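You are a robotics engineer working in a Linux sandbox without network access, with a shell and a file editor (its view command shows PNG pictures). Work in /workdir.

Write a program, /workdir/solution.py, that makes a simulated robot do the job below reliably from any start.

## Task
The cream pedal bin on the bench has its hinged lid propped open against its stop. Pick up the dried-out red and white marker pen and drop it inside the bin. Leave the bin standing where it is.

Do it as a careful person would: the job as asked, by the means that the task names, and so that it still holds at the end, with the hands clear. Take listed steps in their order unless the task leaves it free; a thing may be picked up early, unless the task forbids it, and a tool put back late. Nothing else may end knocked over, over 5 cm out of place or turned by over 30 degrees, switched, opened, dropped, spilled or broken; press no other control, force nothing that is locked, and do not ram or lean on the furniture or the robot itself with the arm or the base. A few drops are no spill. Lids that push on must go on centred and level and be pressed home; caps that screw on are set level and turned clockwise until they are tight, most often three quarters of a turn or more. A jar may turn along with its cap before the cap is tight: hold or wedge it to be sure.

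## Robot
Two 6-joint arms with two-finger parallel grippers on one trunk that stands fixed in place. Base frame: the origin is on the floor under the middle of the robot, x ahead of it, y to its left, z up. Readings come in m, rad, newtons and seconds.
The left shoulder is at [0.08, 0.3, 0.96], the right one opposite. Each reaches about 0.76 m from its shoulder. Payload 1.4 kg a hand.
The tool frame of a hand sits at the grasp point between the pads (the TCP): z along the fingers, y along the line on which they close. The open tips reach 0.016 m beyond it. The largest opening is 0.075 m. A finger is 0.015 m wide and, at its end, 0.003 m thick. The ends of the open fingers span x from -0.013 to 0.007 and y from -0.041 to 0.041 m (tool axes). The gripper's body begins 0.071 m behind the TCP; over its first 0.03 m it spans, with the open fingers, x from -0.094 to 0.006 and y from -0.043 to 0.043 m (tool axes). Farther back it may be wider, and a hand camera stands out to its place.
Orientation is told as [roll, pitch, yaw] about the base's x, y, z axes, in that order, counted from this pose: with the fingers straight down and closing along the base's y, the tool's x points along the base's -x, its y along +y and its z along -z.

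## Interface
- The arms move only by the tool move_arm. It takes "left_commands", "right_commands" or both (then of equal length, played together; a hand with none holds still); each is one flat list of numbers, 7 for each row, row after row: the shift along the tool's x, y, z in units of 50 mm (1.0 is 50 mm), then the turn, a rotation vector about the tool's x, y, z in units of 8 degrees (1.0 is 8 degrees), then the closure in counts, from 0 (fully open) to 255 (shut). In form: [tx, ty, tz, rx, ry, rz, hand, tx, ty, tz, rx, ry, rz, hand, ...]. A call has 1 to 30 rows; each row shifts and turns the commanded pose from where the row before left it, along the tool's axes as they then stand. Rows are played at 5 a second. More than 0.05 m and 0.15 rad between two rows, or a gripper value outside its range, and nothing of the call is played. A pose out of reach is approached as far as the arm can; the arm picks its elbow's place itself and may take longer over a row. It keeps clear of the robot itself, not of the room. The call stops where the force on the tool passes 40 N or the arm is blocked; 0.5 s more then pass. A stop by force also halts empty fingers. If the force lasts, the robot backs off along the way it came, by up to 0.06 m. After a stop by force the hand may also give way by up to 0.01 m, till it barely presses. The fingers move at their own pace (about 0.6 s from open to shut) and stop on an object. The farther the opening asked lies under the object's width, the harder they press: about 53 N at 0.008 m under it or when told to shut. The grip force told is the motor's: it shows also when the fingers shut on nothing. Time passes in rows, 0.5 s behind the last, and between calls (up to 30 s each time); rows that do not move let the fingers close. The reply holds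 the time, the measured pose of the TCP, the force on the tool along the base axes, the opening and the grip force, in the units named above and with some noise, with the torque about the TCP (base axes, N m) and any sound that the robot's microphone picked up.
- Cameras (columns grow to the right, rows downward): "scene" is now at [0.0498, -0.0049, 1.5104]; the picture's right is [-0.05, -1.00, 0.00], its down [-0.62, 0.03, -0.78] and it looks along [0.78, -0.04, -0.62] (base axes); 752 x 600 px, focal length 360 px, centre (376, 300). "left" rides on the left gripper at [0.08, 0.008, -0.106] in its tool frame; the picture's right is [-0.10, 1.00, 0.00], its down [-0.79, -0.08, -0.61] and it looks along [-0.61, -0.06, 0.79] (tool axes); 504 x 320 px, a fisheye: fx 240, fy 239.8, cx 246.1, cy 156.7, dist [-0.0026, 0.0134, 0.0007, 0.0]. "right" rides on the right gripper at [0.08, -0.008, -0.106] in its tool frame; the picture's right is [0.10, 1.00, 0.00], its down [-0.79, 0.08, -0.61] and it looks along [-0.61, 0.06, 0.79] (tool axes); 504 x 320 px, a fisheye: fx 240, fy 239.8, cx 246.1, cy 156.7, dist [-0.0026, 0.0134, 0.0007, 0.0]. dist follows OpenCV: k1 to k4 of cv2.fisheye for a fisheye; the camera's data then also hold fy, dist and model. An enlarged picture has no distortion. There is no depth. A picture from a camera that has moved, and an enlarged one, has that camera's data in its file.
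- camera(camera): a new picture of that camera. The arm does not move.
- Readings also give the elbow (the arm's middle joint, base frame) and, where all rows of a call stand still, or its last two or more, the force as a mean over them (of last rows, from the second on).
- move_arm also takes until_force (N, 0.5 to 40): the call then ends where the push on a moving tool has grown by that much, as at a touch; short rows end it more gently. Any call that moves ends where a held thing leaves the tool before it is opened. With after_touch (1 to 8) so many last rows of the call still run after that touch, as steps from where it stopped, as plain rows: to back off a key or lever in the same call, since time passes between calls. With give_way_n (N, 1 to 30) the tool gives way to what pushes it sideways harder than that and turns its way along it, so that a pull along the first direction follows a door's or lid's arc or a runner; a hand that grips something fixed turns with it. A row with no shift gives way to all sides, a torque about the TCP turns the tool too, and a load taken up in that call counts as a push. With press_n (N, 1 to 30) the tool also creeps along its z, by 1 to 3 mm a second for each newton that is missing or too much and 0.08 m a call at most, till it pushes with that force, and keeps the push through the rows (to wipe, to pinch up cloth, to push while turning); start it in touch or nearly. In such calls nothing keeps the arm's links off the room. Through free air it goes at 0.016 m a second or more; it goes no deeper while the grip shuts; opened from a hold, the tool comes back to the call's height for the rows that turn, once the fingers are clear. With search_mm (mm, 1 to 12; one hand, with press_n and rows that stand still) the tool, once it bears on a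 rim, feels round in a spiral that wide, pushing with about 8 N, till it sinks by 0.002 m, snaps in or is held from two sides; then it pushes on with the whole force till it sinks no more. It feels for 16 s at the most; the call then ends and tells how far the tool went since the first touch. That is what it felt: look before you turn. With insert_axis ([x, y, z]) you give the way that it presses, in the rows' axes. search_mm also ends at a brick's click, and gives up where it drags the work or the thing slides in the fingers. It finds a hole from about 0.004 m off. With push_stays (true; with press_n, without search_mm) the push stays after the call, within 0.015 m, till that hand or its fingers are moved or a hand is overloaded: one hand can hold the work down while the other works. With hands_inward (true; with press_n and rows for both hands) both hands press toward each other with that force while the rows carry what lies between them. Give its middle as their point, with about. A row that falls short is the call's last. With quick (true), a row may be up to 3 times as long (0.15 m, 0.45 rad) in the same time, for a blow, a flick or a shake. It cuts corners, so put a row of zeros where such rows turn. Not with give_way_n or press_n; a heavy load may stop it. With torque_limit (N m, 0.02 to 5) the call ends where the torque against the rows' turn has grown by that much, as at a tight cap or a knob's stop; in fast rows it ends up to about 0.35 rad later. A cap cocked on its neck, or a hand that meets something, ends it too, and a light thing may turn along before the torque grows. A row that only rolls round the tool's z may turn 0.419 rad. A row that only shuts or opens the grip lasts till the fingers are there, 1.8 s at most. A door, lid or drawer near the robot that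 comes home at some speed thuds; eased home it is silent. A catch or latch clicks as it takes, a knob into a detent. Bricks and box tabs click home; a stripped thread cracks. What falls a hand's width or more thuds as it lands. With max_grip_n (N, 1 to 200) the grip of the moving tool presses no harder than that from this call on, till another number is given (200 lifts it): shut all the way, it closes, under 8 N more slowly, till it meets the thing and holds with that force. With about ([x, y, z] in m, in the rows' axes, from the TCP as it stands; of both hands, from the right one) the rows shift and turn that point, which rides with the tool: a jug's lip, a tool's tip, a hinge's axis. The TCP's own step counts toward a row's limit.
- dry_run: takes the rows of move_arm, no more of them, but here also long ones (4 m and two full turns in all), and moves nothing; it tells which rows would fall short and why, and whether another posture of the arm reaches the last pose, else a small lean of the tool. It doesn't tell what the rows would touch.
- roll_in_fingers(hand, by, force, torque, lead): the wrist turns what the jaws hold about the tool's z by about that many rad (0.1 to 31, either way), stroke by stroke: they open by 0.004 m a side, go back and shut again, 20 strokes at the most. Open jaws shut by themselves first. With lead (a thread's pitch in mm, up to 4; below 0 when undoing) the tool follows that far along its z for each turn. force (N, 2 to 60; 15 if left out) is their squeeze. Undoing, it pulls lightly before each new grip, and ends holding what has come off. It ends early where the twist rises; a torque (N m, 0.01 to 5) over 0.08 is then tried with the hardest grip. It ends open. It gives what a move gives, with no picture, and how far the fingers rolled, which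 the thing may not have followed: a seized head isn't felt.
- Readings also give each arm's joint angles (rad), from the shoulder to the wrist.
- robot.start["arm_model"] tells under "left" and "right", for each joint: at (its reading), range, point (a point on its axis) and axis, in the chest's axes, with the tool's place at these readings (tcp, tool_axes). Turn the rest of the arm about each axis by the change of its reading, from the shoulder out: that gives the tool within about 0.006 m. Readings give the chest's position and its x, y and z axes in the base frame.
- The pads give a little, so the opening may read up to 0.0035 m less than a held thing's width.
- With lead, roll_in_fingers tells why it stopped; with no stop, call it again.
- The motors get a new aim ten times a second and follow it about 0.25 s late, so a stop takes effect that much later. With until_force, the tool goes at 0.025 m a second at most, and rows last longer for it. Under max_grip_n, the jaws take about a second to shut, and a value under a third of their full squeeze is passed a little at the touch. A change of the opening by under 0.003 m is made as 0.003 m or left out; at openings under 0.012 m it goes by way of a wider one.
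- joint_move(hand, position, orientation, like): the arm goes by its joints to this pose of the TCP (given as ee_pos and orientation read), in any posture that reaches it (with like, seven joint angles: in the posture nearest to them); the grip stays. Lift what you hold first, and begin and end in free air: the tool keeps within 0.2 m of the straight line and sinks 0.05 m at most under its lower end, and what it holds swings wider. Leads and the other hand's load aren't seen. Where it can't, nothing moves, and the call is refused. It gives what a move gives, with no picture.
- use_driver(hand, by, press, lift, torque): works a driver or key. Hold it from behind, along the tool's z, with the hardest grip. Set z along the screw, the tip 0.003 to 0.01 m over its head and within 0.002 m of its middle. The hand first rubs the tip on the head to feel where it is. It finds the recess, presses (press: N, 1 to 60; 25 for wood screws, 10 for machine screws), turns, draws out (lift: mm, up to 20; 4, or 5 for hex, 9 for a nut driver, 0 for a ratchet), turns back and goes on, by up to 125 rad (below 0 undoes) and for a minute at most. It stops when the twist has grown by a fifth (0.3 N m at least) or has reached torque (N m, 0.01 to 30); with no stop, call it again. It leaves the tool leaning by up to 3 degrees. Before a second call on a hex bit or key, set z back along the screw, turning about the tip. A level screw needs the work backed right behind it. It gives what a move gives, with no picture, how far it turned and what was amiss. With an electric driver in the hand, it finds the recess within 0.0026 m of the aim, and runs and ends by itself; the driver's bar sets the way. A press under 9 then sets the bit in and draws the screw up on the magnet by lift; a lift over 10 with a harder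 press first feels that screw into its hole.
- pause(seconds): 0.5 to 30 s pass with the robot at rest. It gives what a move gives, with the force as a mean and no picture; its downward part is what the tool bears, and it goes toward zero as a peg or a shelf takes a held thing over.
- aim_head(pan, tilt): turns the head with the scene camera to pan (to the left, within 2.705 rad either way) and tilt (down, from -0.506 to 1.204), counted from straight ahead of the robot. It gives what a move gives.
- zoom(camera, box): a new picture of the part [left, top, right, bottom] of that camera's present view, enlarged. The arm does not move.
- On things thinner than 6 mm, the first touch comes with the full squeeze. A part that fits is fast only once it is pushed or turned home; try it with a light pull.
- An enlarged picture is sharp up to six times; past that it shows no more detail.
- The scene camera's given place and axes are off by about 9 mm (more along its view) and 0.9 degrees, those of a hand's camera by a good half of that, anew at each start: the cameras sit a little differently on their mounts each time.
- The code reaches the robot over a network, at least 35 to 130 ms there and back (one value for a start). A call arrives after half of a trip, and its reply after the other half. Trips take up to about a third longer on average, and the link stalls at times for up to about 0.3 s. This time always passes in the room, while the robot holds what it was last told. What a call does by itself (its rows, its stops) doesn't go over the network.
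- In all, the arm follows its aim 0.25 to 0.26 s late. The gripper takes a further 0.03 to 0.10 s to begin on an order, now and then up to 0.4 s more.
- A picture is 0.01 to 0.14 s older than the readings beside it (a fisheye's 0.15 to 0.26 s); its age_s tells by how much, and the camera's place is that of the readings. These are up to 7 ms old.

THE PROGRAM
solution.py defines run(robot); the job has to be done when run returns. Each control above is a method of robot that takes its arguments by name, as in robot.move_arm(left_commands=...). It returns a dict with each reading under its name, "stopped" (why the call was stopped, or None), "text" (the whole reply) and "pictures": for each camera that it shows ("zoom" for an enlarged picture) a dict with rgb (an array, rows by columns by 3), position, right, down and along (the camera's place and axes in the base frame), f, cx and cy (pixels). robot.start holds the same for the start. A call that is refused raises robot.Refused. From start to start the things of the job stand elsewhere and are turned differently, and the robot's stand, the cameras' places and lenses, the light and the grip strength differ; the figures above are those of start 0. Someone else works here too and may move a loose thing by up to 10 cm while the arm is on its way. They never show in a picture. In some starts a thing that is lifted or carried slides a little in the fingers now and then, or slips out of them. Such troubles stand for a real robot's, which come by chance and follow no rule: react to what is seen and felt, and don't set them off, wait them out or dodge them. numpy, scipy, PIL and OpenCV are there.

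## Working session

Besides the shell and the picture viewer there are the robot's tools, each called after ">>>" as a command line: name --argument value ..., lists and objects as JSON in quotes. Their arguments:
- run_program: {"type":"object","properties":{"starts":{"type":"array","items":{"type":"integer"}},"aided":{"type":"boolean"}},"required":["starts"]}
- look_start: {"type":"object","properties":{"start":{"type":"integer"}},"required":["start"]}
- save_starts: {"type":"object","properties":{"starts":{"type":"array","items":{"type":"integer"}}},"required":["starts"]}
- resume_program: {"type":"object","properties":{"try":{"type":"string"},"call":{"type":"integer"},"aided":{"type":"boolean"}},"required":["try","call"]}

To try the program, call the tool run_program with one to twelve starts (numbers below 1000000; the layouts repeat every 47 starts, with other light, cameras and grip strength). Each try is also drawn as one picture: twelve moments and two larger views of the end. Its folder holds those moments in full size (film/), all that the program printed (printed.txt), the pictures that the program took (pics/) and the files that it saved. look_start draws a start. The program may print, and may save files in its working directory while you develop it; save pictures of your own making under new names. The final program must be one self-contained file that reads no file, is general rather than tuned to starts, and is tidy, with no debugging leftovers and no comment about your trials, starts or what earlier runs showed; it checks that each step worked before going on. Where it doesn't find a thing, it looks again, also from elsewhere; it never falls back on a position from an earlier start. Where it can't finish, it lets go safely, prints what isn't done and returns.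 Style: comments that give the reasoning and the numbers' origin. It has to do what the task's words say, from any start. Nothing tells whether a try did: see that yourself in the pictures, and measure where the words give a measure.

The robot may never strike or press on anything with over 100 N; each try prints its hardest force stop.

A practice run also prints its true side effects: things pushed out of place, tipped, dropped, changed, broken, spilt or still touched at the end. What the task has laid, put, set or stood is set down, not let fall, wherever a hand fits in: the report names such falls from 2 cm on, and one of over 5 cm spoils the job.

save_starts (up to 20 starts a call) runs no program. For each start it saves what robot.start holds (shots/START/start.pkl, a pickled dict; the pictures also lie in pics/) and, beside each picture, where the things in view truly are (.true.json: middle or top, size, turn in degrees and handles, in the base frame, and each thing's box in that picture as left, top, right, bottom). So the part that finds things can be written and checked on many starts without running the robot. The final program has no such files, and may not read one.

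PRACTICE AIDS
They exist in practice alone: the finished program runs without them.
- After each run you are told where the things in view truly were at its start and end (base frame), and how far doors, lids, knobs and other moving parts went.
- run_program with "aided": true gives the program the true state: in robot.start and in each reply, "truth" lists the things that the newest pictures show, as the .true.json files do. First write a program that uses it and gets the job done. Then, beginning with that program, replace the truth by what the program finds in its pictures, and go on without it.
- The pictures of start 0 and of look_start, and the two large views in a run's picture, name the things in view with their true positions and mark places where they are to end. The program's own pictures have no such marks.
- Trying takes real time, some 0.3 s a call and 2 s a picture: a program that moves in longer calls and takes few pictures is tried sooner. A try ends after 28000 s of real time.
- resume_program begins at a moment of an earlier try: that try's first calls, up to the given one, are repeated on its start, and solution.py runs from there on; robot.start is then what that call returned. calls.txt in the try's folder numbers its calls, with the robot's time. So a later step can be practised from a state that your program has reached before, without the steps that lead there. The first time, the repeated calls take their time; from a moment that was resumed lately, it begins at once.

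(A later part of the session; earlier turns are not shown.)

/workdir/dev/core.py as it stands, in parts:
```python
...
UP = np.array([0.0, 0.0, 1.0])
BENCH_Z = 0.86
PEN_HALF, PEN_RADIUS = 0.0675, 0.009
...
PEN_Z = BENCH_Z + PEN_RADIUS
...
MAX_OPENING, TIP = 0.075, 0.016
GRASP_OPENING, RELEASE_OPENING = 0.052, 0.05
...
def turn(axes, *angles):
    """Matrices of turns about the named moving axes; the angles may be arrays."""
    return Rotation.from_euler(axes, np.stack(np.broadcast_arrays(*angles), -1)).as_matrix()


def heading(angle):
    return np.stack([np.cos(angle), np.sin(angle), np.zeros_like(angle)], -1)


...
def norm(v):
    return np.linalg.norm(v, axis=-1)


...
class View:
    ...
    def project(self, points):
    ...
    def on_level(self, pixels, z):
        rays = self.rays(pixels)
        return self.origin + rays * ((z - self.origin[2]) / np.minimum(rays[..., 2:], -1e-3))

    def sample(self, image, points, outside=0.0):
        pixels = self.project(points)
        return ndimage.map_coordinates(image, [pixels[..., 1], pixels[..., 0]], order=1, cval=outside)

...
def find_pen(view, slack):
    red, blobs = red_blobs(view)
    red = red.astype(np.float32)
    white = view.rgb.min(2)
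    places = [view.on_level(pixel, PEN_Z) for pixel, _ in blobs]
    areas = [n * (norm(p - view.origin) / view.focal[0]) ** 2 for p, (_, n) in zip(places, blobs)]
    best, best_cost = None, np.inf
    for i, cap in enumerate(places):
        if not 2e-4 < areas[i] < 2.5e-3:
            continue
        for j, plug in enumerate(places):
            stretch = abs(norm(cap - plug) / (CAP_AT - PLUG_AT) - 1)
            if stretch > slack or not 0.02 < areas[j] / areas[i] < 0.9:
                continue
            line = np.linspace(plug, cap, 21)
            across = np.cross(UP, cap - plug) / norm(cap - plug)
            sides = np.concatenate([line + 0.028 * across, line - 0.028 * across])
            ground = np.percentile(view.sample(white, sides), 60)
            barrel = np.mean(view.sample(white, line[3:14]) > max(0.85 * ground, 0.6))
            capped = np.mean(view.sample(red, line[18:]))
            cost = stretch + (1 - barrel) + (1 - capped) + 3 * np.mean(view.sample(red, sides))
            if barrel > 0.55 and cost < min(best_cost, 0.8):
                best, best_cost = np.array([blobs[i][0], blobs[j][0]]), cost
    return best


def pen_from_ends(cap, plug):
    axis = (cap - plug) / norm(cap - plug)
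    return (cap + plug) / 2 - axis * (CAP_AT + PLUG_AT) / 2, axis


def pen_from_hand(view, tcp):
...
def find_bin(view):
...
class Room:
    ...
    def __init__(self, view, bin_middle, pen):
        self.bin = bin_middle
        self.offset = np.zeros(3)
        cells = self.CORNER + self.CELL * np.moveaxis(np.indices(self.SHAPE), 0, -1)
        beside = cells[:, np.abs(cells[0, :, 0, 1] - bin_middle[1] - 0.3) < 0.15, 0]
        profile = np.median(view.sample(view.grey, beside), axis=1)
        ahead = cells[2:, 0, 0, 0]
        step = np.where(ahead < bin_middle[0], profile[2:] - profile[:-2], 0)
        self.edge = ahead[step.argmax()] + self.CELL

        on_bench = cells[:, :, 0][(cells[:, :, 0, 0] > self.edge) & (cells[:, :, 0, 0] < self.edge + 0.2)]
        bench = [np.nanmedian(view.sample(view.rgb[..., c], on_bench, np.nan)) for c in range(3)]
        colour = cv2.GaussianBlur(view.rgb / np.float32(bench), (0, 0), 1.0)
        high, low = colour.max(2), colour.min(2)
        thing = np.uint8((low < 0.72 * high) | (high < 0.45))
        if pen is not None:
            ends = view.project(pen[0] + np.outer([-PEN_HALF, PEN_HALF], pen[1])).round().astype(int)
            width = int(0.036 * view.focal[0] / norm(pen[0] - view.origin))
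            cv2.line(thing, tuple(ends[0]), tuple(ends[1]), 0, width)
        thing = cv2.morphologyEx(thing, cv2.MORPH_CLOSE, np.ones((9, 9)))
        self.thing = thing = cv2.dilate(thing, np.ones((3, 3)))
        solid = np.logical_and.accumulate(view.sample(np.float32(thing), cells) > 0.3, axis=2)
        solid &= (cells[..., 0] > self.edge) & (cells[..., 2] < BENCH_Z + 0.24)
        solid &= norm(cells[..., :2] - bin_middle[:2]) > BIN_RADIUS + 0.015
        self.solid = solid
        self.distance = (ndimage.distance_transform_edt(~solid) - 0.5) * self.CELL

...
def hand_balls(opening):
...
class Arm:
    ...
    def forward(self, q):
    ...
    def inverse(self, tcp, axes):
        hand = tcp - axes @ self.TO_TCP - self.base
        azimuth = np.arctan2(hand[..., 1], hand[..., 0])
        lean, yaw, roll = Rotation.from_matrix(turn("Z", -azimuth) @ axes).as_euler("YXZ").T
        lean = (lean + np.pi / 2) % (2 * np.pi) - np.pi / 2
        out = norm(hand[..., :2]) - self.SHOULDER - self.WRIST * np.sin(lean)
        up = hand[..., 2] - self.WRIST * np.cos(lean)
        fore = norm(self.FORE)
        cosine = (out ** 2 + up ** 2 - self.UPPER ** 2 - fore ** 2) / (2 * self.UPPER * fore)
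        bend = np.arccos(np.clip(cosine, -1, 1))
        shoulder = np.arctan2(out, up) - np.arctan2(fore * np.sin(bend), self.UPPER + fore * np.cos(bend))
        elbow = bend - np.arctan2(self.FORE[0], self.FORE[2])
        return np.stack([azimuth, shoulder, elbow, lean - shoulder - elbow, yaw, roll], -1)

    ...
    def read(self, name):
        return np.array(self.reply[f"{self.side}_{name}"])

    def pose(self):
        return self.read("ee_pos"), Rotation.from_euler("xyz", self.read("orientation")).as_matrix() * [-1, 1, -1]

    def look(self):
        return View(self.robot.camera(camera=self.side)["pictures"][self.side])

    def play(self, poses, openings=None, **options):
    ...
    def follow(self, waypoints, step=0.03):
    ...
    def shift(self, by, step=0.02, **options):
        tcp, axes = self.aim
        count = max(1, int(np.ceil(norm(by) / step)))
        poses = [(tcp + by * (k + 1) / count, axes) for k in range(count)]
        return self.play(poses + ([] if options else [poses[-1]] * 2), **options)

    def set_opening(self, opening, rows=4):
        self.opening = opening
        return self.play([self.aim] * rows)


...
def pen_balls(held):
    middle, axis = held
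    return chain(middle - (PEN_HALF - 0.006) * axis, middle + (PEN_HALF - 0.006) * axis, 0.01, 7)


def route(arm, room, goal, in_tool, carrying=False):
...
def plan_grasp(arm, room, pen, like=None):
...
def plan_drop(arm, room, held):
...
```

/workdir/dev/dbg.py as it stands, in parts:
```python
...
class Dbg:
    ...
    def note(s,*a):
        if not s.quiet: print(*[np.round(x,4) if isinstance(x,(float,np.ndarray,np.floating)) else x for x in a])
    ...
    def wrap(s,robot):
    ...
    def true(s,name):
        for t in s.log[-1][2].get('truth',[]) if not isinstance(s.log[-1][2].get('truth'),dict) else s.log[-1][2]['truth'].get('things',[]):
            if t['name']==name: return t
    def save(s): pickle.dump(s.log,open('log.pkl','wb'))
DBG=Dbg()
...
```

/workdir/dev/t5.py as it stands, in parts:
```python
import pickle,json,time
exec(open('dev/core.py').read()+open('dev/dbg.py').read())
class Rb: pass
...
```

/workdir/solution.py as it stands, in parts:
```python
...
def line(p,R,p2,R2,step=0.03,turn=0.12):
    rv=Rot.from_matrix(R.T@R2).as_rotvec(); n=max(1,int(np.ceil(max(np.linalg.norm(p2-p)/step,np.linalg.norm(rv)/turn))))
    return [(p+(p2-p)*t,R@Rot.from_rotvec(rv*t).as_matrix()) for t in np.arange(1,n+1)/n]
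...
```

View /workdir/dev/o.png

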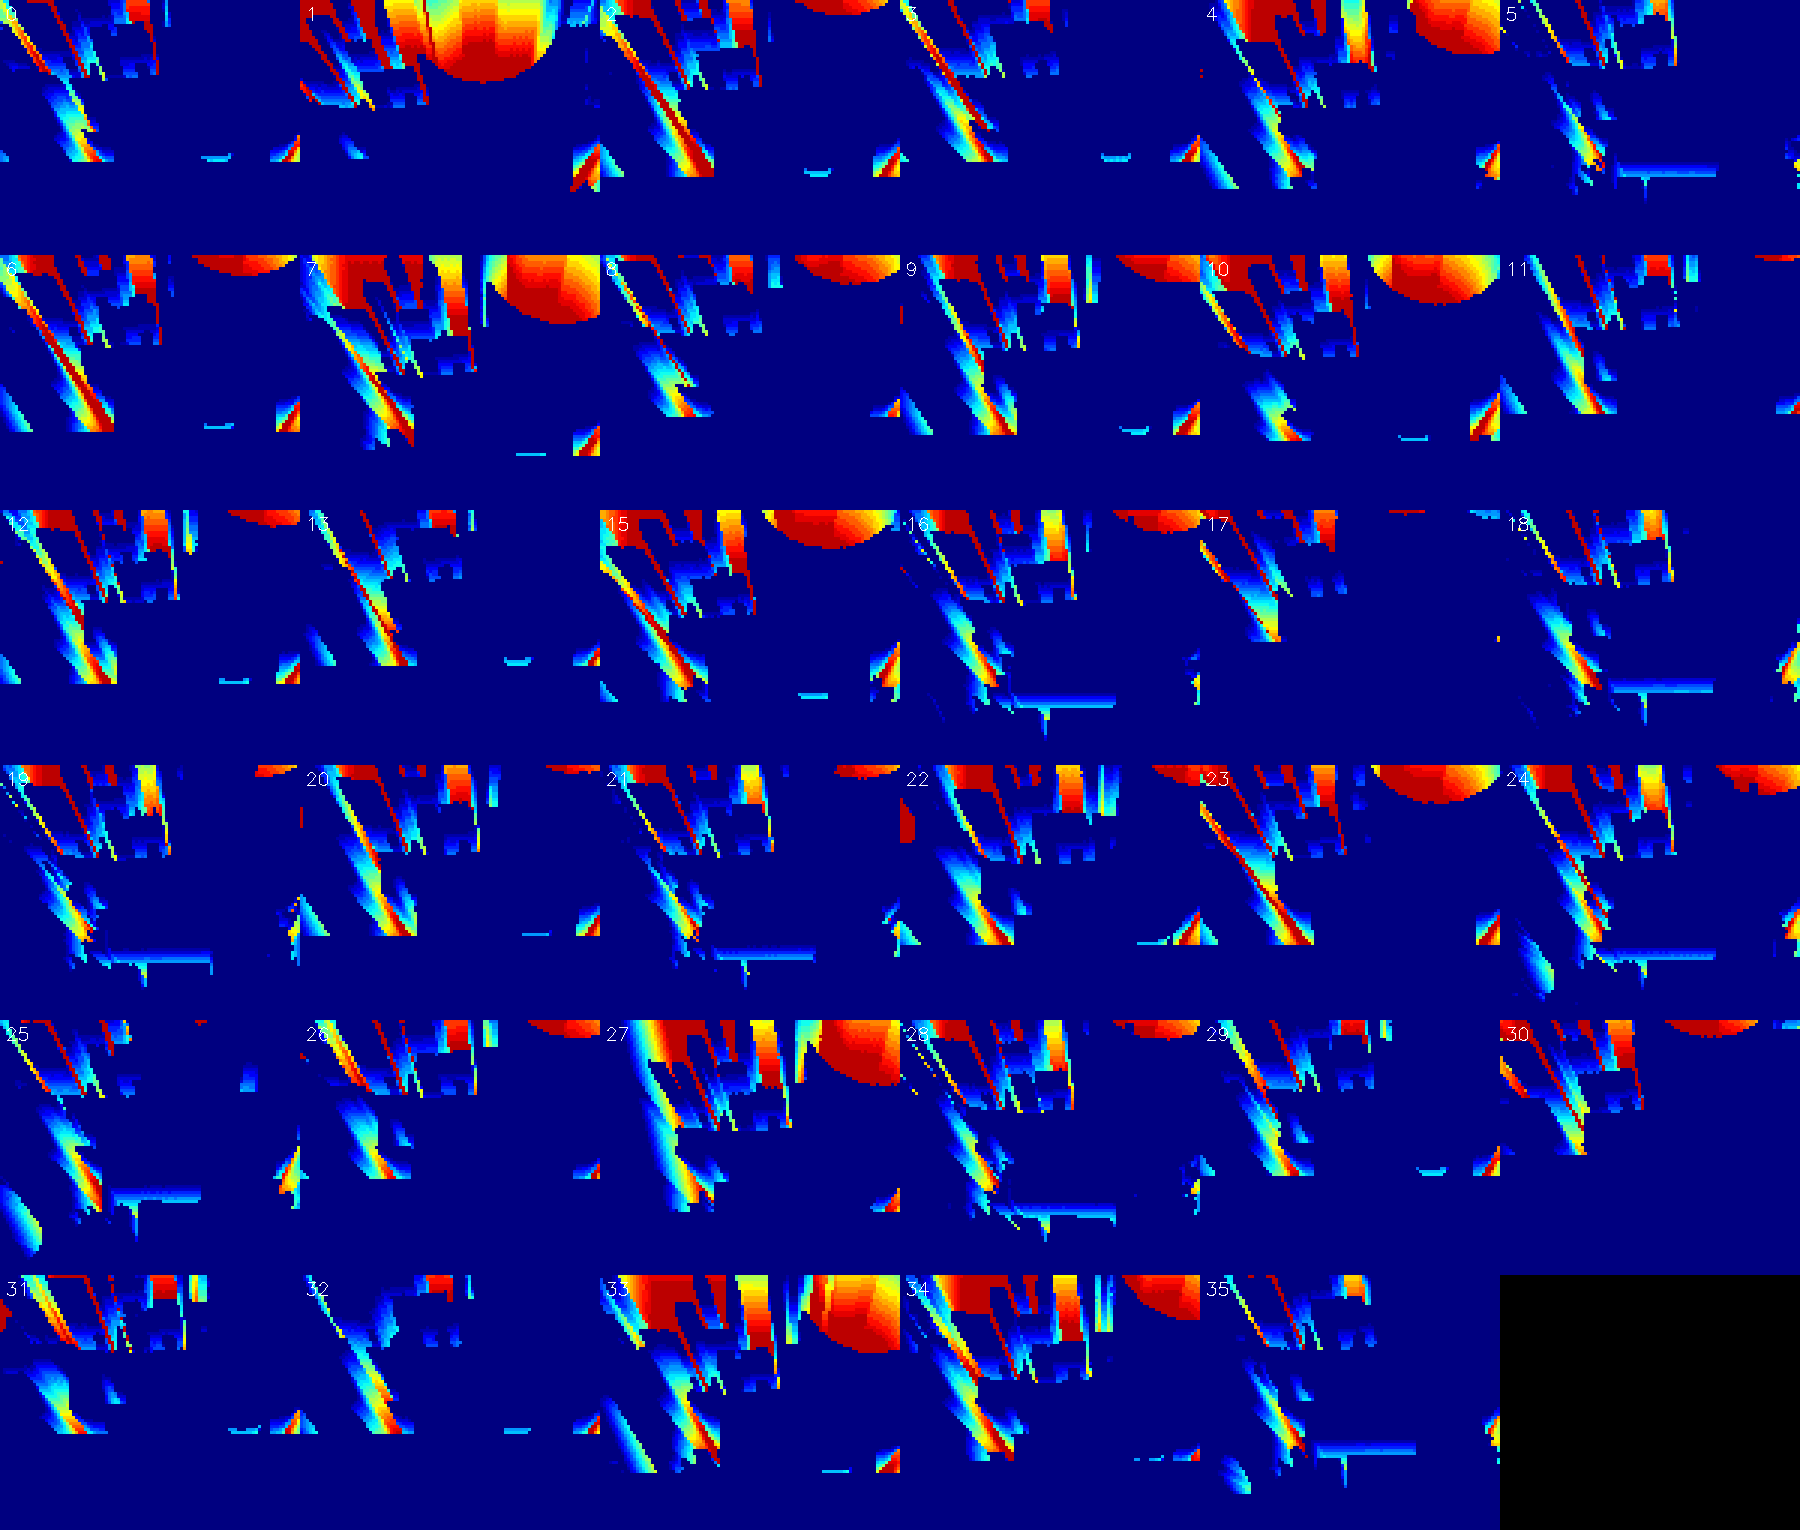

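```bash
cd /workdir; python3 - <<'E'
s=open('dev/core.py').read()
a=s.index('        beside = cells[:'); b=s.index('        solid = np.logical_and.accumulate')
s=s[:a]+'''        back = np.arange(0, 0.4, 0.005)
        beside = bin_middle + np.stack(np.broadcast_arrays(-back[:, None], np.arange(0.15, 0.45, 0.01), BENCH_Z), -1)
        strip = np.stack([view.sample(view.rgb[..., c], beside) for c in range(3)], -1)
        bench = np.median(strip[:12], axis=(0, 1))
        self.edge = bin_middle[0] - back[np.argmax(np.median(strip.mean(2), axis=1) < 0.6 * bench.mean())] + 0.025

        colour = cv2.GaussianBlur(view.rgb / np.float32(bench), (0, 0), 1.0)
        high, low = colour.max(2), colour.min(2)
        contrast = cv2.morphologyEx(colour.mean(2), cv2.MORPH_GRADIENT, np.ones((3, 3)))
        thing = np.uint8((low < 0.72 * high) | (high < 0.45) | (contrast > 0.15))
        if pen is not None:
            ends = view.project(pen[0] + np.outer([-PEN_HALF, PEN_HALF], pen[1])).round().astype(int)
            width = int(0.032 * view.focal[0] / norm(pen[0] - view.origin)) + 4
            cv2.line(thing, tuple(ends[0]), tuple(ends[1]), 0, width)
        thing = cv2.morphologyEx(thing, cv2.MORPH_CLOSE, np.ones((7, 7)))
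        _, regions, stats, _ = cv2.connectedComponentsWithStats(1 - thing, connectivity=4)
        self.thing = thing = thing | (stats[regions, cv2.CC_STAT_AREA] < (0.15 * view.focal[0]) ** 2)
'''+s[b:]
s=s.replace("(cells[..., 0] > self.edge) &","(cells[..., 0] > self.edge + 0.015) &")
open('dev/core.py','w').write(s)
E
cat > dev/main.py <<'E'


# ---------------------------------------------------------------- the job

PARKED = np.array([0.8, 0.2, 1.5, 1.15, 0.0, 0.0])


def park(arm):
    goal = PARKED * [arm.outward, 1, 1, 1, 1, 1]
    return goal


def survey(robot):
    view = View(robot.camera(camera="scene")["pictures"]["scene"])
    middle, view = find_bin(view)
    pixels = find_pen(view, 0.2)
    pen = None if pixels is None else pen_from_ends(*view.on_level(pixels, PEN_Z))
    DBG.note('survey bin', middle, 'pen', pen, 'true', DBG.true('pedal bin'), DBG.true('marker pen'))
    return view, middle, pen


def show(pen):
    t = DBG.true('marker pen')
    DBG.note('   pen', None if pen is None else (pen[0].round(4), np.degrees(np.arctan2(pen[1][1], pen[1][0])).round(1)), 'true', t and (t['centre'], t['yaw'], t['tilt']))


def job(robot):
    arm = Arm(robot, "left")
    arm.shift(0.09 * UP)
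    arm.follow([park(arm)])
    view, middle, pen = survey(robot)
    if pen is None:
        t = DBG.true('marker pen'); pen = np.array(t['centre']), heading(np.radians(t['yaw']))
    room = Room(view, middle, pen)
    DBG.note('edge', room.edge)
    grasp = plan_grasp(arm, room, pen)
    arm.opening = GRASP_OPENING
    arm.follow(route(arm, room, grasp["hover"], hand_balls(MAX_OPENING)))
    seen = pen_from_hand(arm.look(), arm.pose()[0]); show(seen)
    if seen is None or norm(seen[0] - pen[0]) > 0.035:
        DBG.note('MOVED'); arm.follow(route(arm, room, park(arm), hand_balls(MAX_OPENING))); survey(robot)
        return
    room.offset = (seen[0] - pen[0]) * [1, 1, 0]
    grasp = plan_grasp(arm, room, seen, like=grasp["q"])
    near = arm.inverse(grasp["tcp"] - 0.03 * grasp["axes"][:, 2], grasp["axes"])
    arm.follow([grasp["hover"], near], step=0.015)
    pen = seen
    seen = pen_from_hand(arm.look(), arm.pose()[0]); show(seen)
    if seen is None or norm(seen[0] - pen[0]) > 0.02:
        DBG.note('MOVED LATE'); arm.follow([grasp["hover"]]); arm.follow(route(arm, room, park(arm), hand_balls(MAX_OPENING))); survey(robot)
        return
    target = grasp["tcp"] + (seen[0] - pen[0]) * [1, 1, 0]
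    DBG.note('target', target)
    arm.shift(target + 0.014 * UP - arm.pose()[0], step=0.01)
    arm.shift(-0.024 * UP, step=0.004, until_force=5.0)
    show(pen_from_hand(arm.look(), arm.pose()[0]))
    sink = abs(grasp["axes"][2, 1]) * (GRASP_OPENING - 0.018) / 2
    tcp, axes = arm.aim
    arm.play([(tcp - sink * k / 4 * UP, axes) for k in (1, 2, 3, 4, 4, 4, 4, 4)], openings=[0.043, 0.035, 0.026, 0.018, 0, 0, 0, 0])
    show(pen_from_hand(arm.look(), arm.pose()[0]))
    arm.follow([grasp["hover"]], step=0.015)
    arm.look(); show(None)
    held = grasp["held"]
    drop = plan_drop(arm, room, held)
    load = np.vstack([hand_balls(0.02), pen_balls(held)])
    toward = room.bin + room.offset - arm.base
    azimuth = np.arctan2(toward[1], toward[0])
    spot = room.bin + room.offset - 0.2 * heading(azimuth - 0.45) + (drop["tcp"][2]) * UP
    watch = arm.inverse(spot, turn("ZY", azimuth - 0.35, np.pi / 2))
    DBG.note('watch', watch, spot)
    arm.follow(route(arm, room, watch, load, carrying=True))
    arm.look(); show(None); robot.camera(camera="scene")
    back = arm.inverse(drop["tcp"] - 0.07 * heading(azimuth), drop["axes"])
    arm.follow([back])
    arm.look(); show(None)
    arm.follow([drop["q"]], step=0.015)
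    arm.look(); show(None); robot.camera(camera="scene")
    arm.set_opening(RELEASE_OPENING, 6)
    arm.look(); show(None)
    arm.follow([back], step=0.02)
    arm.follow(route(arm, room, park(arm), hand_balls(MAX_OPENING)))
    survey(robot)


def run(robot):
    robot = DBG.wrap(robot)
    try:
        job(robot)
    except Setback as why:
        print("Setback", why)
        robot.camera(camera="scene")
    finally:
        DBG.save()
E
cat > dev/build.sh <<'E'
cd /workdir; cat dev/core.py dev/dbg.py dev/main.py > solution.py
E
sh dev/build.sh; python3 - <<'E'
exec(open('solution.py').read())
class R: start=pickle.load(open('shots/0/start.pkl','rb'))
a=Arm(R,'left'); print(a.forward(PARKED)[:2]); print(a.inverse(*a.aim))
E
```

```text
(array([0.3039, 0.5511, 1.0039]), array([[-0.6673, -0.7174,  0.2003],
       [-0.6871,  0.6967,  0.2062],
       [-0.2875,  0.    , -0.9578]]))Traceback (most recent call last):
  File "<stdin>", line 3, in <module>
  File "<string>", line 304, in inverse
    raise ValueError('all input arrays must have the same shape')
ValueError: all input arrays must have the same shape
```

>>> run_program --starts '[4,31]' --aided true

```text
start 4: the program crashed; ended at 2 s after 1 calls; force stops 0; side effects: none; picture: runs/005_start4/film.png
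truly, at the start (base frame, m): marker pen middle [0.45, 0.083, 0.869], turned 66.0 degrees; pedal bin middle [0.571, -0.125, 1.032], turned -90.0 degrees; rubber stamp middle [0.531, 0.295, 0.899], turned -90.0 degrees; pedal middle [0.421, -0.125, 0.899], turned to -0.0 degrees (shut 0.0, open 6.0); cash drawer middle [0.567, 0.12, 0.749], slid to 0.0 (shut 0.0, open 0.27); butter cracker box middle [0.728, 0.357, 0.966], turned 84.0 degrees; chicken cracker box middle [0.724, 0.155, 0.927], turned 95.0 degrees; flap middle [0.724, 0.155, 0.994], turned to -0.0 degrees (shut 0.0, open 170.0); stock card middle [0.775, -0.36, 0.86], turned -93.0 degrees; flap middle [0.728, 0.357, 1.072], turned to -0.0 degrees (shut 0.0, open 170.0); left bench cupboard door middle [0.449, -0.341, 0.486], turned to 0.0 degrees (shut 0.0, open 108.0); graham cracker box middle [0.818, 0.327, 0.955], turned 94.0 degrees; saltine cracker box middle [0.766, 0.509, 0.983], turned -89.0 degrees; coin middle [0.79, -0.11, 0.861], turned 160.0 degrees; bench scale tare button middle [0.714, -0.605, 0.879], slid to -0.0 (shut 0.0, open 0.002)
truly, at the end (base frame, m): marker pen middle [0.45, 0.083, 0.869], turned 66.0 degrees; pedal bin middle [0.571, -0.125, 1.032], turned -90.0 degrees; rubber stamp middle [0.531, 0.295, 0.899], turned -90.0 degrees; pedal middle [0.421, -0.125, 0.899], turned to -0.0 degrees (shut 0.0, open 6.0); cash drawer middle [0.567, 0.12, 0.749], slid to 0.0 (shut 0.0, open 0.27); butter cracker box middle [0.728, 0.357, 0.966], turned 84.0 degrees; flap middle [0.728, 0.357, 1.072], turned to -0.0 degrees (shut 0.0, open 170.0); flap middle [0.724, 0.155, 0.994], turned to -0.0 degrees (shut 0.0, open 170.0); chicken cracker box middle [0.724, 0.155, 0.927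], turned 95.0 degrees; stock card middle [0.775, -0.36, 0.86], turned -93.0 degrees; left bench cupboard door middle [0.449, -0.341, 0.486], turned to 0.0 degrees (shut 0.0, open 108.0); graham cracker box middle [0.818, 0.327, 0.955], turned 94.0 degrees; saltine cracker box middle [0.766, 0.509, 0.983], turned -89.0 degrees; flap middle [0.818, 0.327, 1.05], turned to -0.0 degrees (shut 0.0, open 170.0); coin middle [0.79, -0.11, 0.861], turned 160.0 degrees; bench scale tare button middle [0.714, -0.605, 0.879], slid to -0.0 (shut 0.0, open 0.002)
truly, parts that move: pedal turns from 0 (shut) to 6 (open) degrees: -0 at the start, -0 to -0 on the way, -0 at the end; cash drawer slides from 0 (shut) to 270 (open) mm: 0 at the start, 0 to 0 on the way, 0 at the end; flap turns from 0 (shut) to 170 (open) degrees: -0 at the start, -0 to -0 on the way, -0 at the end; flap turns from 0 (shut) to 170 (open) degrees: -0 at the start, -0 to -0 on the way, -0 at the end; left bench cupboard door turns from 0 (shut) to 108 (open) degrees: 0 at the start, 0 to 0 on the way, 0 at the end; bench scale tare button slides from 0 (shut) to 2 (open) mm: -0 at the start, -0 to -0 on the way, -0 at the end; flap turns from 0 (shut) to 170 (open) degrees: -0 at the start, -0 to -0 on the way, -0 at the end
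  t 2.0 pos [0.3971 0.3    0.97  ] err [-1.3 -0.1 -5.4] [-0.1  0.8 -0. ] F [-0.2  0.5 -2. ] w 0.075  
Traceback (most recent call last):
  File "solution.py", line 564, in run
    job(robot)
    ~~~^^^^^^^
  File "solution.py", line 506, in job
    arm.follow([park(arm)])
    ~~~~~~~~~~^^^^^^^^^^^^^
  File "solution.py", line 344, in follow
    poses, here = [], self.inverse(*self.aim)
                      ~~~~~~~~~~~~^^^^^^^^^^^
  File "solution.py", line 304, in inverse
    return np.stack([azimuth, shoulder, elbow, lean - shoulder - elbow, yaw, roll], -1)
           ~~~~~~~~^^^^^^^^^^^^^^^^^^^^^^^^^^^^^^^^^^^^^^^^^^^^^^^^^^^^^^^^^^^^^^^^^^^^
ValueError: all input arrays must have the same shape

start 31: the program crashed; ended at 2 s after 1 calls; force stops 0; side effects: none; picture: runs/005_start31/film.png
truly, at the start (base frame, m): marker pen middle [0.644, 0.1, 0.869], turned 70.0 degrees; pedal bin middle [0.671, -0.175, 1.032], turned -90.0 degrees; pedal middle [0.521, -0.175, 0.899], turned to -0.0 degrees (shut 0.0, open 6.0); rubber stamp middle [0.631, 0.245, 0.899], turned -90.0 degrees; cash drawer middle [0.667, 0.07, 0.749], slid to 0.0 (shut 0.0, open 0.27); left bench cupboard door middle [0.549, -0.391, 0.486], turned to 0.0 degrees (shut 0.0, open 108.0); butter cracker box middle [0.828, 0.307, 0.966], turned 84.0 degrees
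truly, at the end (base frame, m): marker pen middle [0.644, 0.1, 0.869], turned 70.0 degrees; pedal bin middle [0.671, -0.175, 1.032], turned -90.0 degrees; pedal middle [0.521, -0.175, 0.899], turned to -0.0 degrees (shut 0.0, open 6.0); rubber stamp middle [0.631, 0.245, 0.899], turned -90.0 degrees; cash drawer middle [0.667, 0.07, 0.749], slid to 0.0 (shut 0.0, open 0.27); butter cracker box middle [0.828, 0.307, 0.966], turned 84.0 degrees; left bench cupboard door middle [0.549, -0.391, 0.486], turned to 0.0 degrees (shut 0.0, open 108.0); flap middle [0.828, 0.307, 1.072], turned to -0.0 degrees (shut 0.0, open 170.0)
truly, parts that move: pedal turns from 0 (shut) to 6 (open) degrees: -0 at the start, -0 to -0 on the way, -0 at the end; cash drawer slides from 0 (shut) to 270 (open) mm: 0 at the start, 0 to 0 on the way, 0 at the end; left bench cupboard door turns from 0 (shut) to 108 (open) degrees: 0 at the start, 0 to 0 on the way, 0 at the end; flap turns from 0 (shut) to 170 (open) degrees: -0 at the start, -0 to -0 on the way, -0 at the end
  t 2.0 pos [0.3963 0.2996 0.9695] err [-0.3  0.3 -5.9] [0.  0.8 0.1] F [-0.9 -1.7 -2.2] w 0.075  
Traceback (most recent call last):
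  File "solution.py", line 564, in run
    job(robot)
    ~~~^^^^^^^
  File "solution.py", line 506, in job
    arm.follow([park(arm)])
    ~~~~~~~~~~^^^^^^^^^^^^^
  File "solution.py", line 344, in follow
    poses, here = [], self.inverse(*self.aim)
                      ~~~~~~~~~~~~^^^^^^^^^^^
  File "solution.py", line 304, in inverse
    return np.stack([azimuth, shoulder, elbow, lean - shoulder - elbow, yaw, roll], -1)
           ~~~~~~~~^^^^^^^^^^^^^^^^^^^^^^^^^^^^^^^^^^^^^^^^^^^^^^^^^^^^^^^^^^^^^^^^^^^^
ValueError: all input arrays must have the same shape
```

```bash
cd /workdir; python3 - <<'E'
s=open('dev/core.py').read()
s=s.replace('''turn("Z", -azimuth) @ axes''','''turn("ZY", -azimuth, 0) @ axes''')
open('dev/core.py','w').write(s)
E
sh dev/build.sh; python3 - <<'E'
exec(open('solution.py').read())
class R:
    start=pickle.load(open('shots/4/start.pkl','rb')); Refused=Exception
    def move_arm(s,**k): return s.start
    def camera(s,**k): return s.start
R.start['truth']=[]
DBG.quiet=True; DBG.save=lambda:None
def pen_from_hand(v,t): return np.array([0.45,0.083,0.869]),heading(np.radians(66))
run(R())
print([ (len(k['left_commands'])//7) for n,k,r in DBG.log if n=='move_arm'])
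E
```

```text
[7, 12, 30, 8, 7, 25, 6, 8, 15, 25, 6, 8, 6, 7, 30, 2]
```

>>> run_program --starts '[4,31]' --aided true

```text
start 4: the program ran to its end; ended at 42 s after 28 calls; force stops 0; side effects: none; picture: runs/006_start4/film.png
truly, at the start (base frame, m): marker pen middle [0.45, 0.083, 0.869], turned 66.0 degrees; pedal bin middle [0.571, -0.125, 1.032], turned -90.0 degrees; rubber stamp middle [0.531, 0.295, 0.899], turned -90.0 degrees; pedal middle [0.421, -0.125, 0.899], turned to -0.0 degrees (shut 0.0, open 6.0); cash drawer middle [0.567, 0.12, 0.749], slid to 0.0 (shut 0.0, open 0.27); butter cracker box middle [0.728, 0.357, 0.966], turned 84.0 degrees; chicken cracker box middle [0.724, 0.155, 0.927], turned 95.0 degrees; flap middle [0.724, 0.155, 0.994], turned to -0.0 degrees (shut 0.0, open 170.0); stock card middle [0.775, -0.36, 0.86], turned -93.0 degrees; flap middle [0.728, 0.357, 1.072], turned to -0.0 degrees (shut 0.0, open 170.0); left bench cupboard door middle [0.449, -0.341, 0.486], turned to 0.0 degrees (shut 0.0, open 108.0); graham cracker box middle [0.818, 0.327, 0.955], turned 94.0 degrees; saltine cracker box middle [0.766, 0.509, 0.983], turned -89.0 degrees; coin middle [0.79, -0.11, 0.861], turned 160.0 degrees; bench scale tare button middle [0.714, -0.605, 0.879], slid to -0.0 (shut 0.0, open 0.002)
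truly, at the end (base frame, m): marker pen middle [0.45, 0.083, 0.869], turned 66.0 degrees; pedal bin middle [0.571, -0.125, 1.032], turned -90.0 degrees; pedal middle [0.421, -0.125, 0.899], turned to -0.0 degrees (shut 0.0, open 6.0); rubber stamp middle [0.531, 0.295, 0.899], turned -90.0 degrees; stock card middle [0.775, -0.36, 0.86], turned -93.0 degrees; left bench cupboard door middle [0.449, -0.341, 0.486], turned to 0.0 degrees (shut 0.0, open 108.0); bench scale tare button middle [0.714, -0.605, 0.879], slid to -0.0 (shut 0.0, open 0.002); top bench drawer unit drawer middle [0.658, 0.64, 0.736], slid to 0.0 (shut 0.0, open 0.495)
truly, parts that move: pedal turns from 0 (shut) to 6 (open) degrees: -0 at the start, -0 to -0 on the way, -0 at the end; cash drawer slides from 0 (shut) to 270 (open) mm: 0 at the start, 0 to 0 on the way, 0 at the end; flap turns from 0 (shut) to 170 (open) degrees: -0 at the start, -0 to -0 on the way, -0 at the end; flap turns from 0 (shut) to 170 (open) degrees: -0 at the start, -0 to -0 on the way, -0 at the end; left bench cupboard door turns from 0 (shut) to 108 (open) degrees: 0 at the start, 0 to 0 on the way, 0 at the end; bench scale tare button slides from 0 (shut) to 2 (open) mm: -0 at the start, -0 to -0 on the way, -0 at the end; flap turns from 0 (shut) to 170 (open) degrees: -0 at the start, -0 to -0 on the way, -0 at the end; top bench drawer unit drawer slides from 0 (shut) to 495 (open) mm: 0 at the start, 0 to 0 on the way, 0 at the end
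1  0.4] F [ 1.5 -1.3  0.9] w 0.0521  
  t 15.3 pos [0.4508 0.0739 0.8971] err [-0.1  0.7 24.4] [ 0.2 -0.   0.4] F [-3.   1.  -0.5] w 0.0521 stopped in row 2 (left hand): the force on the tool changed by as much as was asked; the commanded pose now lies on the row's line, as far along as the tool got ["stopped in row 2 (left hand): the force on the tool changed by as much as was asked; the commanded pose now lies on the row's line, as far along as the tool got"]
   pen (array([0.4499, 0.0748, 0.869 ]), np.float64(60.5)) true ([0.45, 0.083, 0.869], 66.0, 0)
  t 18.0 pos [0.4515 0.073  0.8975] err [ 0.7 -0.9  1.3] [-0.1 -0.1 -0.3] F [ 0.9 -0.8  0.9] w 0.0  
   pen None true ([0.45, 0.083, 0.869], 66.0, 0)
  t 19.8 pos [0.4478 0.0761 0.9455] err [ 1.1  1.  -6. ] [ 0.5  0.6 -0.1] F [-0.9  0.8 -1.3] w 0.0  
   pen None true ([0.45, 0.083, 0.869], 66.0, 0)
drop D 0.6679 margin 0.0616 gap 0.0277 roll 15.0 pitch 5.0 tcp [ 0.5206 -0.0968  1.32  ] q [-0.737   0.6503  0.4142  0.419  -0.0259  0.2641]
watch [-0.3013  0.2411  0.9446  0.3851  0.7597 -0.    ] [0.4864 0.0475 1.32  ]
route gap 0.0392 ends 0.0674 0.0731 cost 0.34 0.8938
  t 25.9 pos [0.4911 0.0491 1.3162] err [ 4.7  1.6 -3.8] [-0.2  1.   0.2] F [-0.7  1.  -2.2] w 0.0  
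   pen None true ([0.45, 0.083, 0.869], 66.0, 0)
  t 28.0 pos [ 0.471  -0.0545  1.3163] err [ 3.4 -3.4 -3.7] [ 0.3  0.9 -0.8] F [ 3.9 -3.2  5.1] w 0.0  
   pen None true ([0.45, 0.083, 0.869], 66.0, 0)
  t 30.2 pos [ 0.5197 -0.0969  1.324 ] err [-0.9 -0.1  4. ] [-0.7 -0.3 -0.6] F [-4.   3.1 -5. ] w 0.0  
   pen None true ([0.45, 0.083, 0.869], 66.0, 0)
  t 32.5 pos [ 0.5208 -0.0977  1.3209] err [ 0.2 -0.9  0.9] [-0.3  0.1 -0.4] F [-1.4  1.6 -2.3] w 0.0502  
   pen None true ([0.45, 0.083, 0.869], 66.0, 0)
  t 34.6 pos [ 0.4704 -0.0535  1.3136] err [ 2.8 -2.4 -6.4] [ 0.4  1.1 -0.3] F [ 3.8 -3.1  4.1] w 0.0502  
route gap 0.056 ends 0.0808 0.1263 cost 0.1901 0.1921
  t 41.3 pos [0.309  0.5526 1.008 ] err [5.1 1.5 4.1] [ 0.6 -0.2 -0.7] F [-2.6 -4.4 -1.9] w 0.0502  
  t 42.2 pos [0.3087 0.5526 1.008 ] err [4.8 1.5 4.1] [ 0.6 -0.2 -0.8] F [-0.4 -1.9 -0.5] w 0.0502  
survey bin [ 0.5614 -0.1328  0.    ] pen (array([0.4459, 0.0761, 0.869 ]), array([0.4288, 0.9034, 0.    ])) true {'name': 'pedal bin', 'centre': [0.571, -0.125, 1.032], 'size': [0.25, 0.25, 0.345], 'yaw': -90.0, 'tilt': 0, 'foot_top_z': [0.86, 1.205]} {'name': 'marker pen', 'centre': [0.45, 0.083, 0.869], 'size': [0.135, 0.02, 0.018], 'yaw': 66.0, 'tilt': 0, 'foot_top_z': [0.86, 0.878]}

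start 31: the program ran to its end; ended at 22 s after 10 calls; force stops 0; side effects: none; picture: runs/006_start31/film.png
truly, at the start (base frame, m): marker pen middle [0.644, 0.1, 0.869], turned 70.0 degrees; pedal bin middle [0.671, -0.175, 1.032], turned -90.0 degrees; pedal middle [0.521, -0.175, 0.899], turned to -0.0 degrees (shut 0.0, open 6.0); rubber stamp middle [0.631, 0.245, 0.899], turned -90.0 degrees; cash drawer middle [0.667, 0.07, 0.749], slid to 0.0 (shut 0.0, open 0.27); left bench cupboard door middle [0.549, -0.391, 0.486], turned to 0.0 degrees (shut 0.0, open 108.0); butter cracker box middle [0.828, 0.307, 0.966], turned 84.0 degrees
truly, at the end (base frame, m): marker pen middle [0.644, 0.1, 0.869], turned 70.0 degrees; pedal bin middle [0.671, -0.175, 1.032], turned -90.0 degrees; pedal middle [0.521, -0.175, 0.899], turned to -0.0 degrees (shut 0.0, open 6.0); ink pad lid middle [0.833, -0.275, 0.876], turned to -0.0 degrees (shut 0.0, open 180.0); left bench cupboard door middle [0.549, -0.391, 0.486], turned to 0.0 degrees (shut 0.0, open 108.0); ink pad middle [0.834, -0.275, 0.865], turned -90.0 degrees; coin middle [0.82, -0.16, 0.861], turned 60.0 degrees
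truly, parts that move: pedal turns from 0 (shut) to 6 (open) degrees: -0 at the start, -0 to -0 on the way, -0 at the end; cash drawer slides from 0 (shut) to 270 (open) mm: 0 at the start, 0 to 0 on the way, 0 at the end; left bench cupboard door turns from 0 (shut) to 108 (open) degrees: 0 at the start, 0 to 0 on the way, 0 at the end; flap turns from 0 (shut) to 170 (open) degrees: -0 at the start, -0 to -0 on the way, -0 at the end; flap turns from 0 (shut) to 170 (open) degrees: -0 at the start, -0 to -0 on the way, -0 at the end; flap turns from 0 (shut) to 170 (open) degrees: -0 at the start, -0 to -0 on the way, -0 at the end; flap turns from 0 (shut) to 170 (open) degrees: -0 at the start, -0 to -0 on the way, -0 at the end; void key slides from 0 (shut) to 3 (open) mm: -0 at the start, -0 to -0 on the way, -0 at the end
  t 2.0 pos [0.3963 0.2996 0.9695] err [-0.3  0.3 -5.9] [0.  0.8 0.1] F [-0.9 -1.7 -2.2] w 0.075  
  t 5.0 pos [0.3039 0.5515 1.0022] err [-0.   0.4 -1.7] [-0.2  0.5  0.1] F [3.1 3.  1.7] w 0.075  
survey bin [ 0.669  -0.1607  0.    ] pen (array([0.6438, 0.1157, 0.869 ]), array([0.3416, 0.9398, 0.    ])) true {'name': 'pedal bin', 'centre': [0.671, -0.175, 1.032], 'size': [0.25, 0.25, 0.345], 'yaw': -90.0, 'tilt': 0, 'foot_top_z': [0.86, 1.205]} {'name': 'marker pen', 'centre': [0.644, 0.1, 0.869], 'size': [0.135, 0.02, 0.018], 'yaw': 70.0, 'tilt': 0, 'foot_top_z': [0.86, 0.878]}
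edge 0.509
grasp left along 0.0 pitch/lean/skew [-15.  21. -10.] gap 0.044 cost 3.4514 q [-0.4436  1.1645  0.5483  1.0436 -0.2326  1.6471]
route gap 0.0451 ends 0.1272 0.0514 cost 0.2446 1.1493
  t 11.7 pos [0.6035 0.1134 0.952 ] err [-2.3  2.2  3.2] [-0.2  0.3  0.3] F [ 0.5 -0.5  0. ] w 0.052  
   pen (array([0.6408, 0.1046, 0.869 ]), np.float64(67.4)) true ([0.644, 0.1, 0.869], 70.0, 0)
grasp left along 0.0 pitch/lean/skew [-15.  21. -10.] gap 0.0441 cost 3.5081 q [-0.4588  1.139   0.599   1.0117 -0.2207  1.6768]
  t 14.0 pos [0.6199 0.103  0.9161] err [-2.1 -0.3  7.9] [ 0.1 -0.4  0.2] F [-4.1  1.6  0.3] w 0.052  
   pen None true ([0.644, 0.1, 0.869], 70.0, 0)
MOVED LATE
  t 15.5 pos [0.6046 0.1034 0.9406] err [ 2.   1.5 -8.2] [0.4 0.5 0. ] F [ 2.9 -0.8 -1.4] w 0.052  
route gap 0.0503 ends 0.0646 0.1263 cost 0.2456 1.1415
  t 22.1 pos [0.306  0.5542 1.0022] err [ 2.1  3.1 -1.7] [ 0.2  0.1 -0.2] F [2.5 3.2 2.3] w 0.052  
survey bin [ 0.6685 -0.1607  0.    ] pen (array([0.6433, 0.1157, 0.869 ]), array([0.3421, 0.9397, 0.    ])) true {'name': 'pedal bin', 'centre': [0.671, -0.175, 1.032], 'size': [0.25, 0.25, 0.345], 'yaw': -90.0, 'tilt': 0, 'foot_top_z': [0.86, 1.205]} {'name': 'marker pen', 'centre': [0.644, 0.1, 0.869], 'size': [0.135, 0.02, 0.018], 'yaw': 70.0, 'tilt': 0, 'foot_top_z': [0.86, 0.878]}
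```

```bash
cd /workdir; cut -c1-260 runs/006_start4/printed.txt | head -14; cat > dev/hands.py <<'E'
import sys,pickle,cv2,numpy as np
ims=[]
for d in sys.argv[1:]:
    for i,(n,k,r) in enumerate(pickle.load(open(d+'/log.pkl','rb'))):
        if n=='camera' and k['camera']!='scene':
            im=r['pictures'][k['camera']]['rgb'][:,:,::-1].copy(); cv2.putText(im,d[-12:]+' '+str(i),(5,15),0,0.5,(0,255,0),1); ims.append(im)
while len(ims)%3: ims.append(ims[0]*0)
cv2.imwrite('dev/o.png',np.vstack([np.hstack(ims[k:k+3]) for k in range(0,len(ims),3)]))
E
python3 dev/hands.py runs/006_start4 runs/006_start31
```

```text
  t 2.0 pos [0.3971 0.3    0.97  ] err [-1.3 -0.1 -5.4] [-0.1  0.8 -0. ] F [-0.2  0.5 -2. ] w 0.075  
  t 4.9 pos [0.3067 0.5517 1.0008] err [ 2.8  0.6 -3.1] [-0.6  0.9 -0.3] F [2.1 2.4 1.7] w 0.075  
survey bin [ 0.5615 -0.1329  0.    ] pen (array([0.4458, 0.0759, 0.869 ]), array([0.4278, 0.9039, 0.    ])) true {'name': 'pedal bin', 'centre': [0.571, -0.125, 1.032], 'size': [0.25, 0.25, 0.345], 'yaw': -90.0, 'tilt': 0, 'foot_top_z': [0.86, 1.205]} {'name':
edge 0.4115
grasp left along 0.0 pitch/lean/skew [0. 0. 0.] gap 0.0516 cost 0.2421 q [-0.4274  0.7283  1.2449  1.1684  0.     -1.5561]
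route gap 0.0543 ends 0.1315 0.0543 cost 0.2196 2.6231
  t 10.8 pos [0.4461 0.0759 0.9549] err [ 0.3 -0.   3.9] [-0.2 -0.5  0. ] F [-5.1  2.5 -1.4] w 0.0521  
   pen (array([0.4505, 0.0729, 0.869 ]), np.float64(60.1)) true ([0.45, 0.083, 0.869], 66.0, 0)
grasp left along 0.0 pitch/lean/skew [ 0. -3.  0.] gap 0.0607 cost 0.476 q [-0.4277  0.7108  1.2734  1.1052  0.0049 -1.4766]
  t 13.0 pos [0.4477 0.0749 0.9005] err [-1.1  1.  -6.1] [0.6 0.8 0.4] F [ 2.5 -1.  -1.4] w 0.0521  
   pen (array([0.4502, 0.074 , 0.869 ]), np.float64(60.3)) true ([0.45, 0.083, 0.869], 66.0, 0)
target [0.4498 0.0742 0.8766]
  t 14.4 pos [0.4513 0.0739 0.8977] err [0.4 0.7 1. ] [ 0.2 -0.1  0.4] F [ 1.5 -1.3  0.9] w 0.0521  
  t 15.3 pos [0.4508 0.0739 0.8971] err [-0.1  0.7 24.4] [ 0.2 -0.   0.4] F [-3.   1.  -0.5] w 0.0521 stopped in row 2 (left hand): the force on the tool changed by as much as was asked; the commanded pose now lies on the row's line, as far along as the tool g
```

View /workdir/dev/o.png

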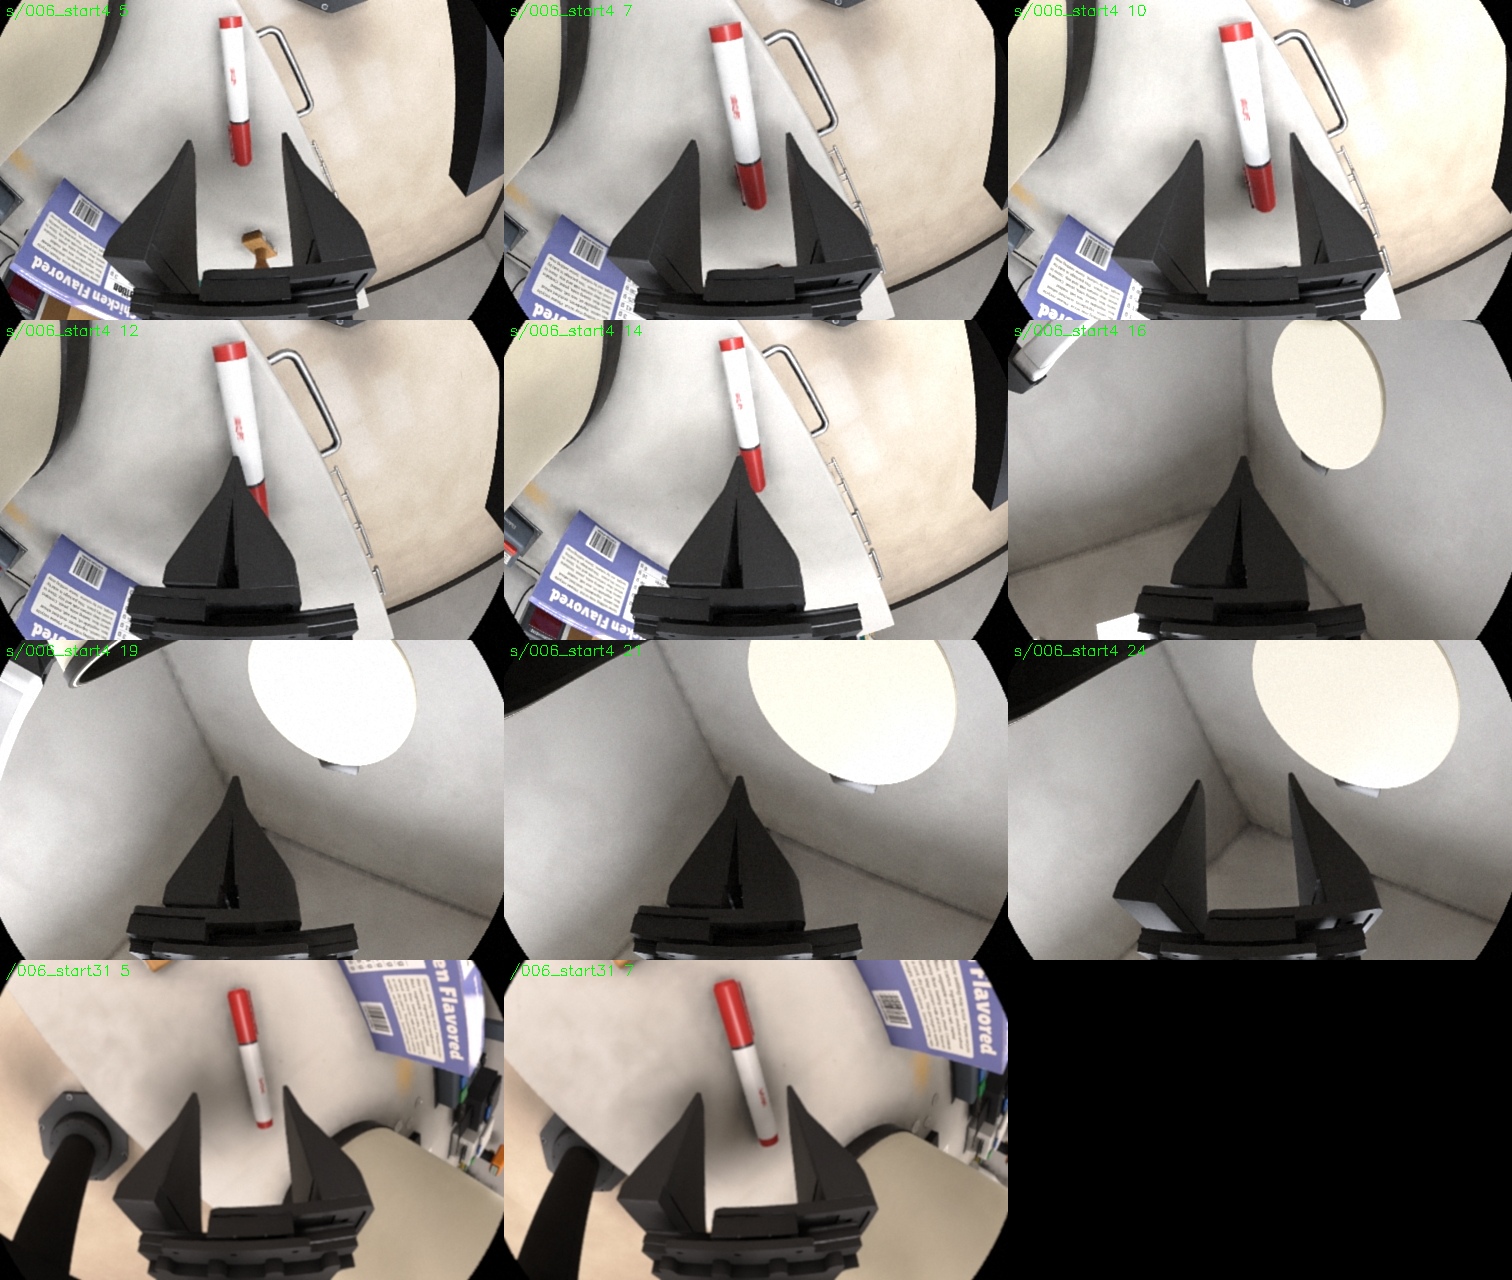

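```bash
cd /workdir; python3 - <<'E'
s=open('dev/core.py').read()
s=s.replace("max(0.85 * ground, 0.6))","max(0.7 * ground, 0.3))")
open('dev/core.py','w').write(s)
s=open('dev/main.py').read()
s=s.replace('''    arm.shift(target + 0.014 * UP - arm.pose()[0], step=0.01)
    arm.shift(-0.024 * UP, step=0.004, until_force=5.0)
''','''    arm.shift(target - 0.010 * UP - arm.aim[0], step=0.006)
''')
s=s.replace('''    spot = room.bin + room.offset - 0.2 * heading(azimuth - 0.45) + (drop["tcp"][2]) * UP''','''    spot = room.bin + room.offset - 0.2 * heading(azimuth - 0.45) + 1.2 * UP''')
s=s.replace('''    arm.follow([back])
''','''    arm.follow(route(arm, room, back, load))
''')
s=s.replace("'true', DBG.true('pedal bin'), DBG.true('marker pen'))","'true', (DBG.true('pedal bin') or {}).get('centre'), (DBG.true('marker pen') or {}).get('centre'))")
open('dev/main.py','w').write(s)
E
sh dev/build.sh
```

```text
(no output)
```

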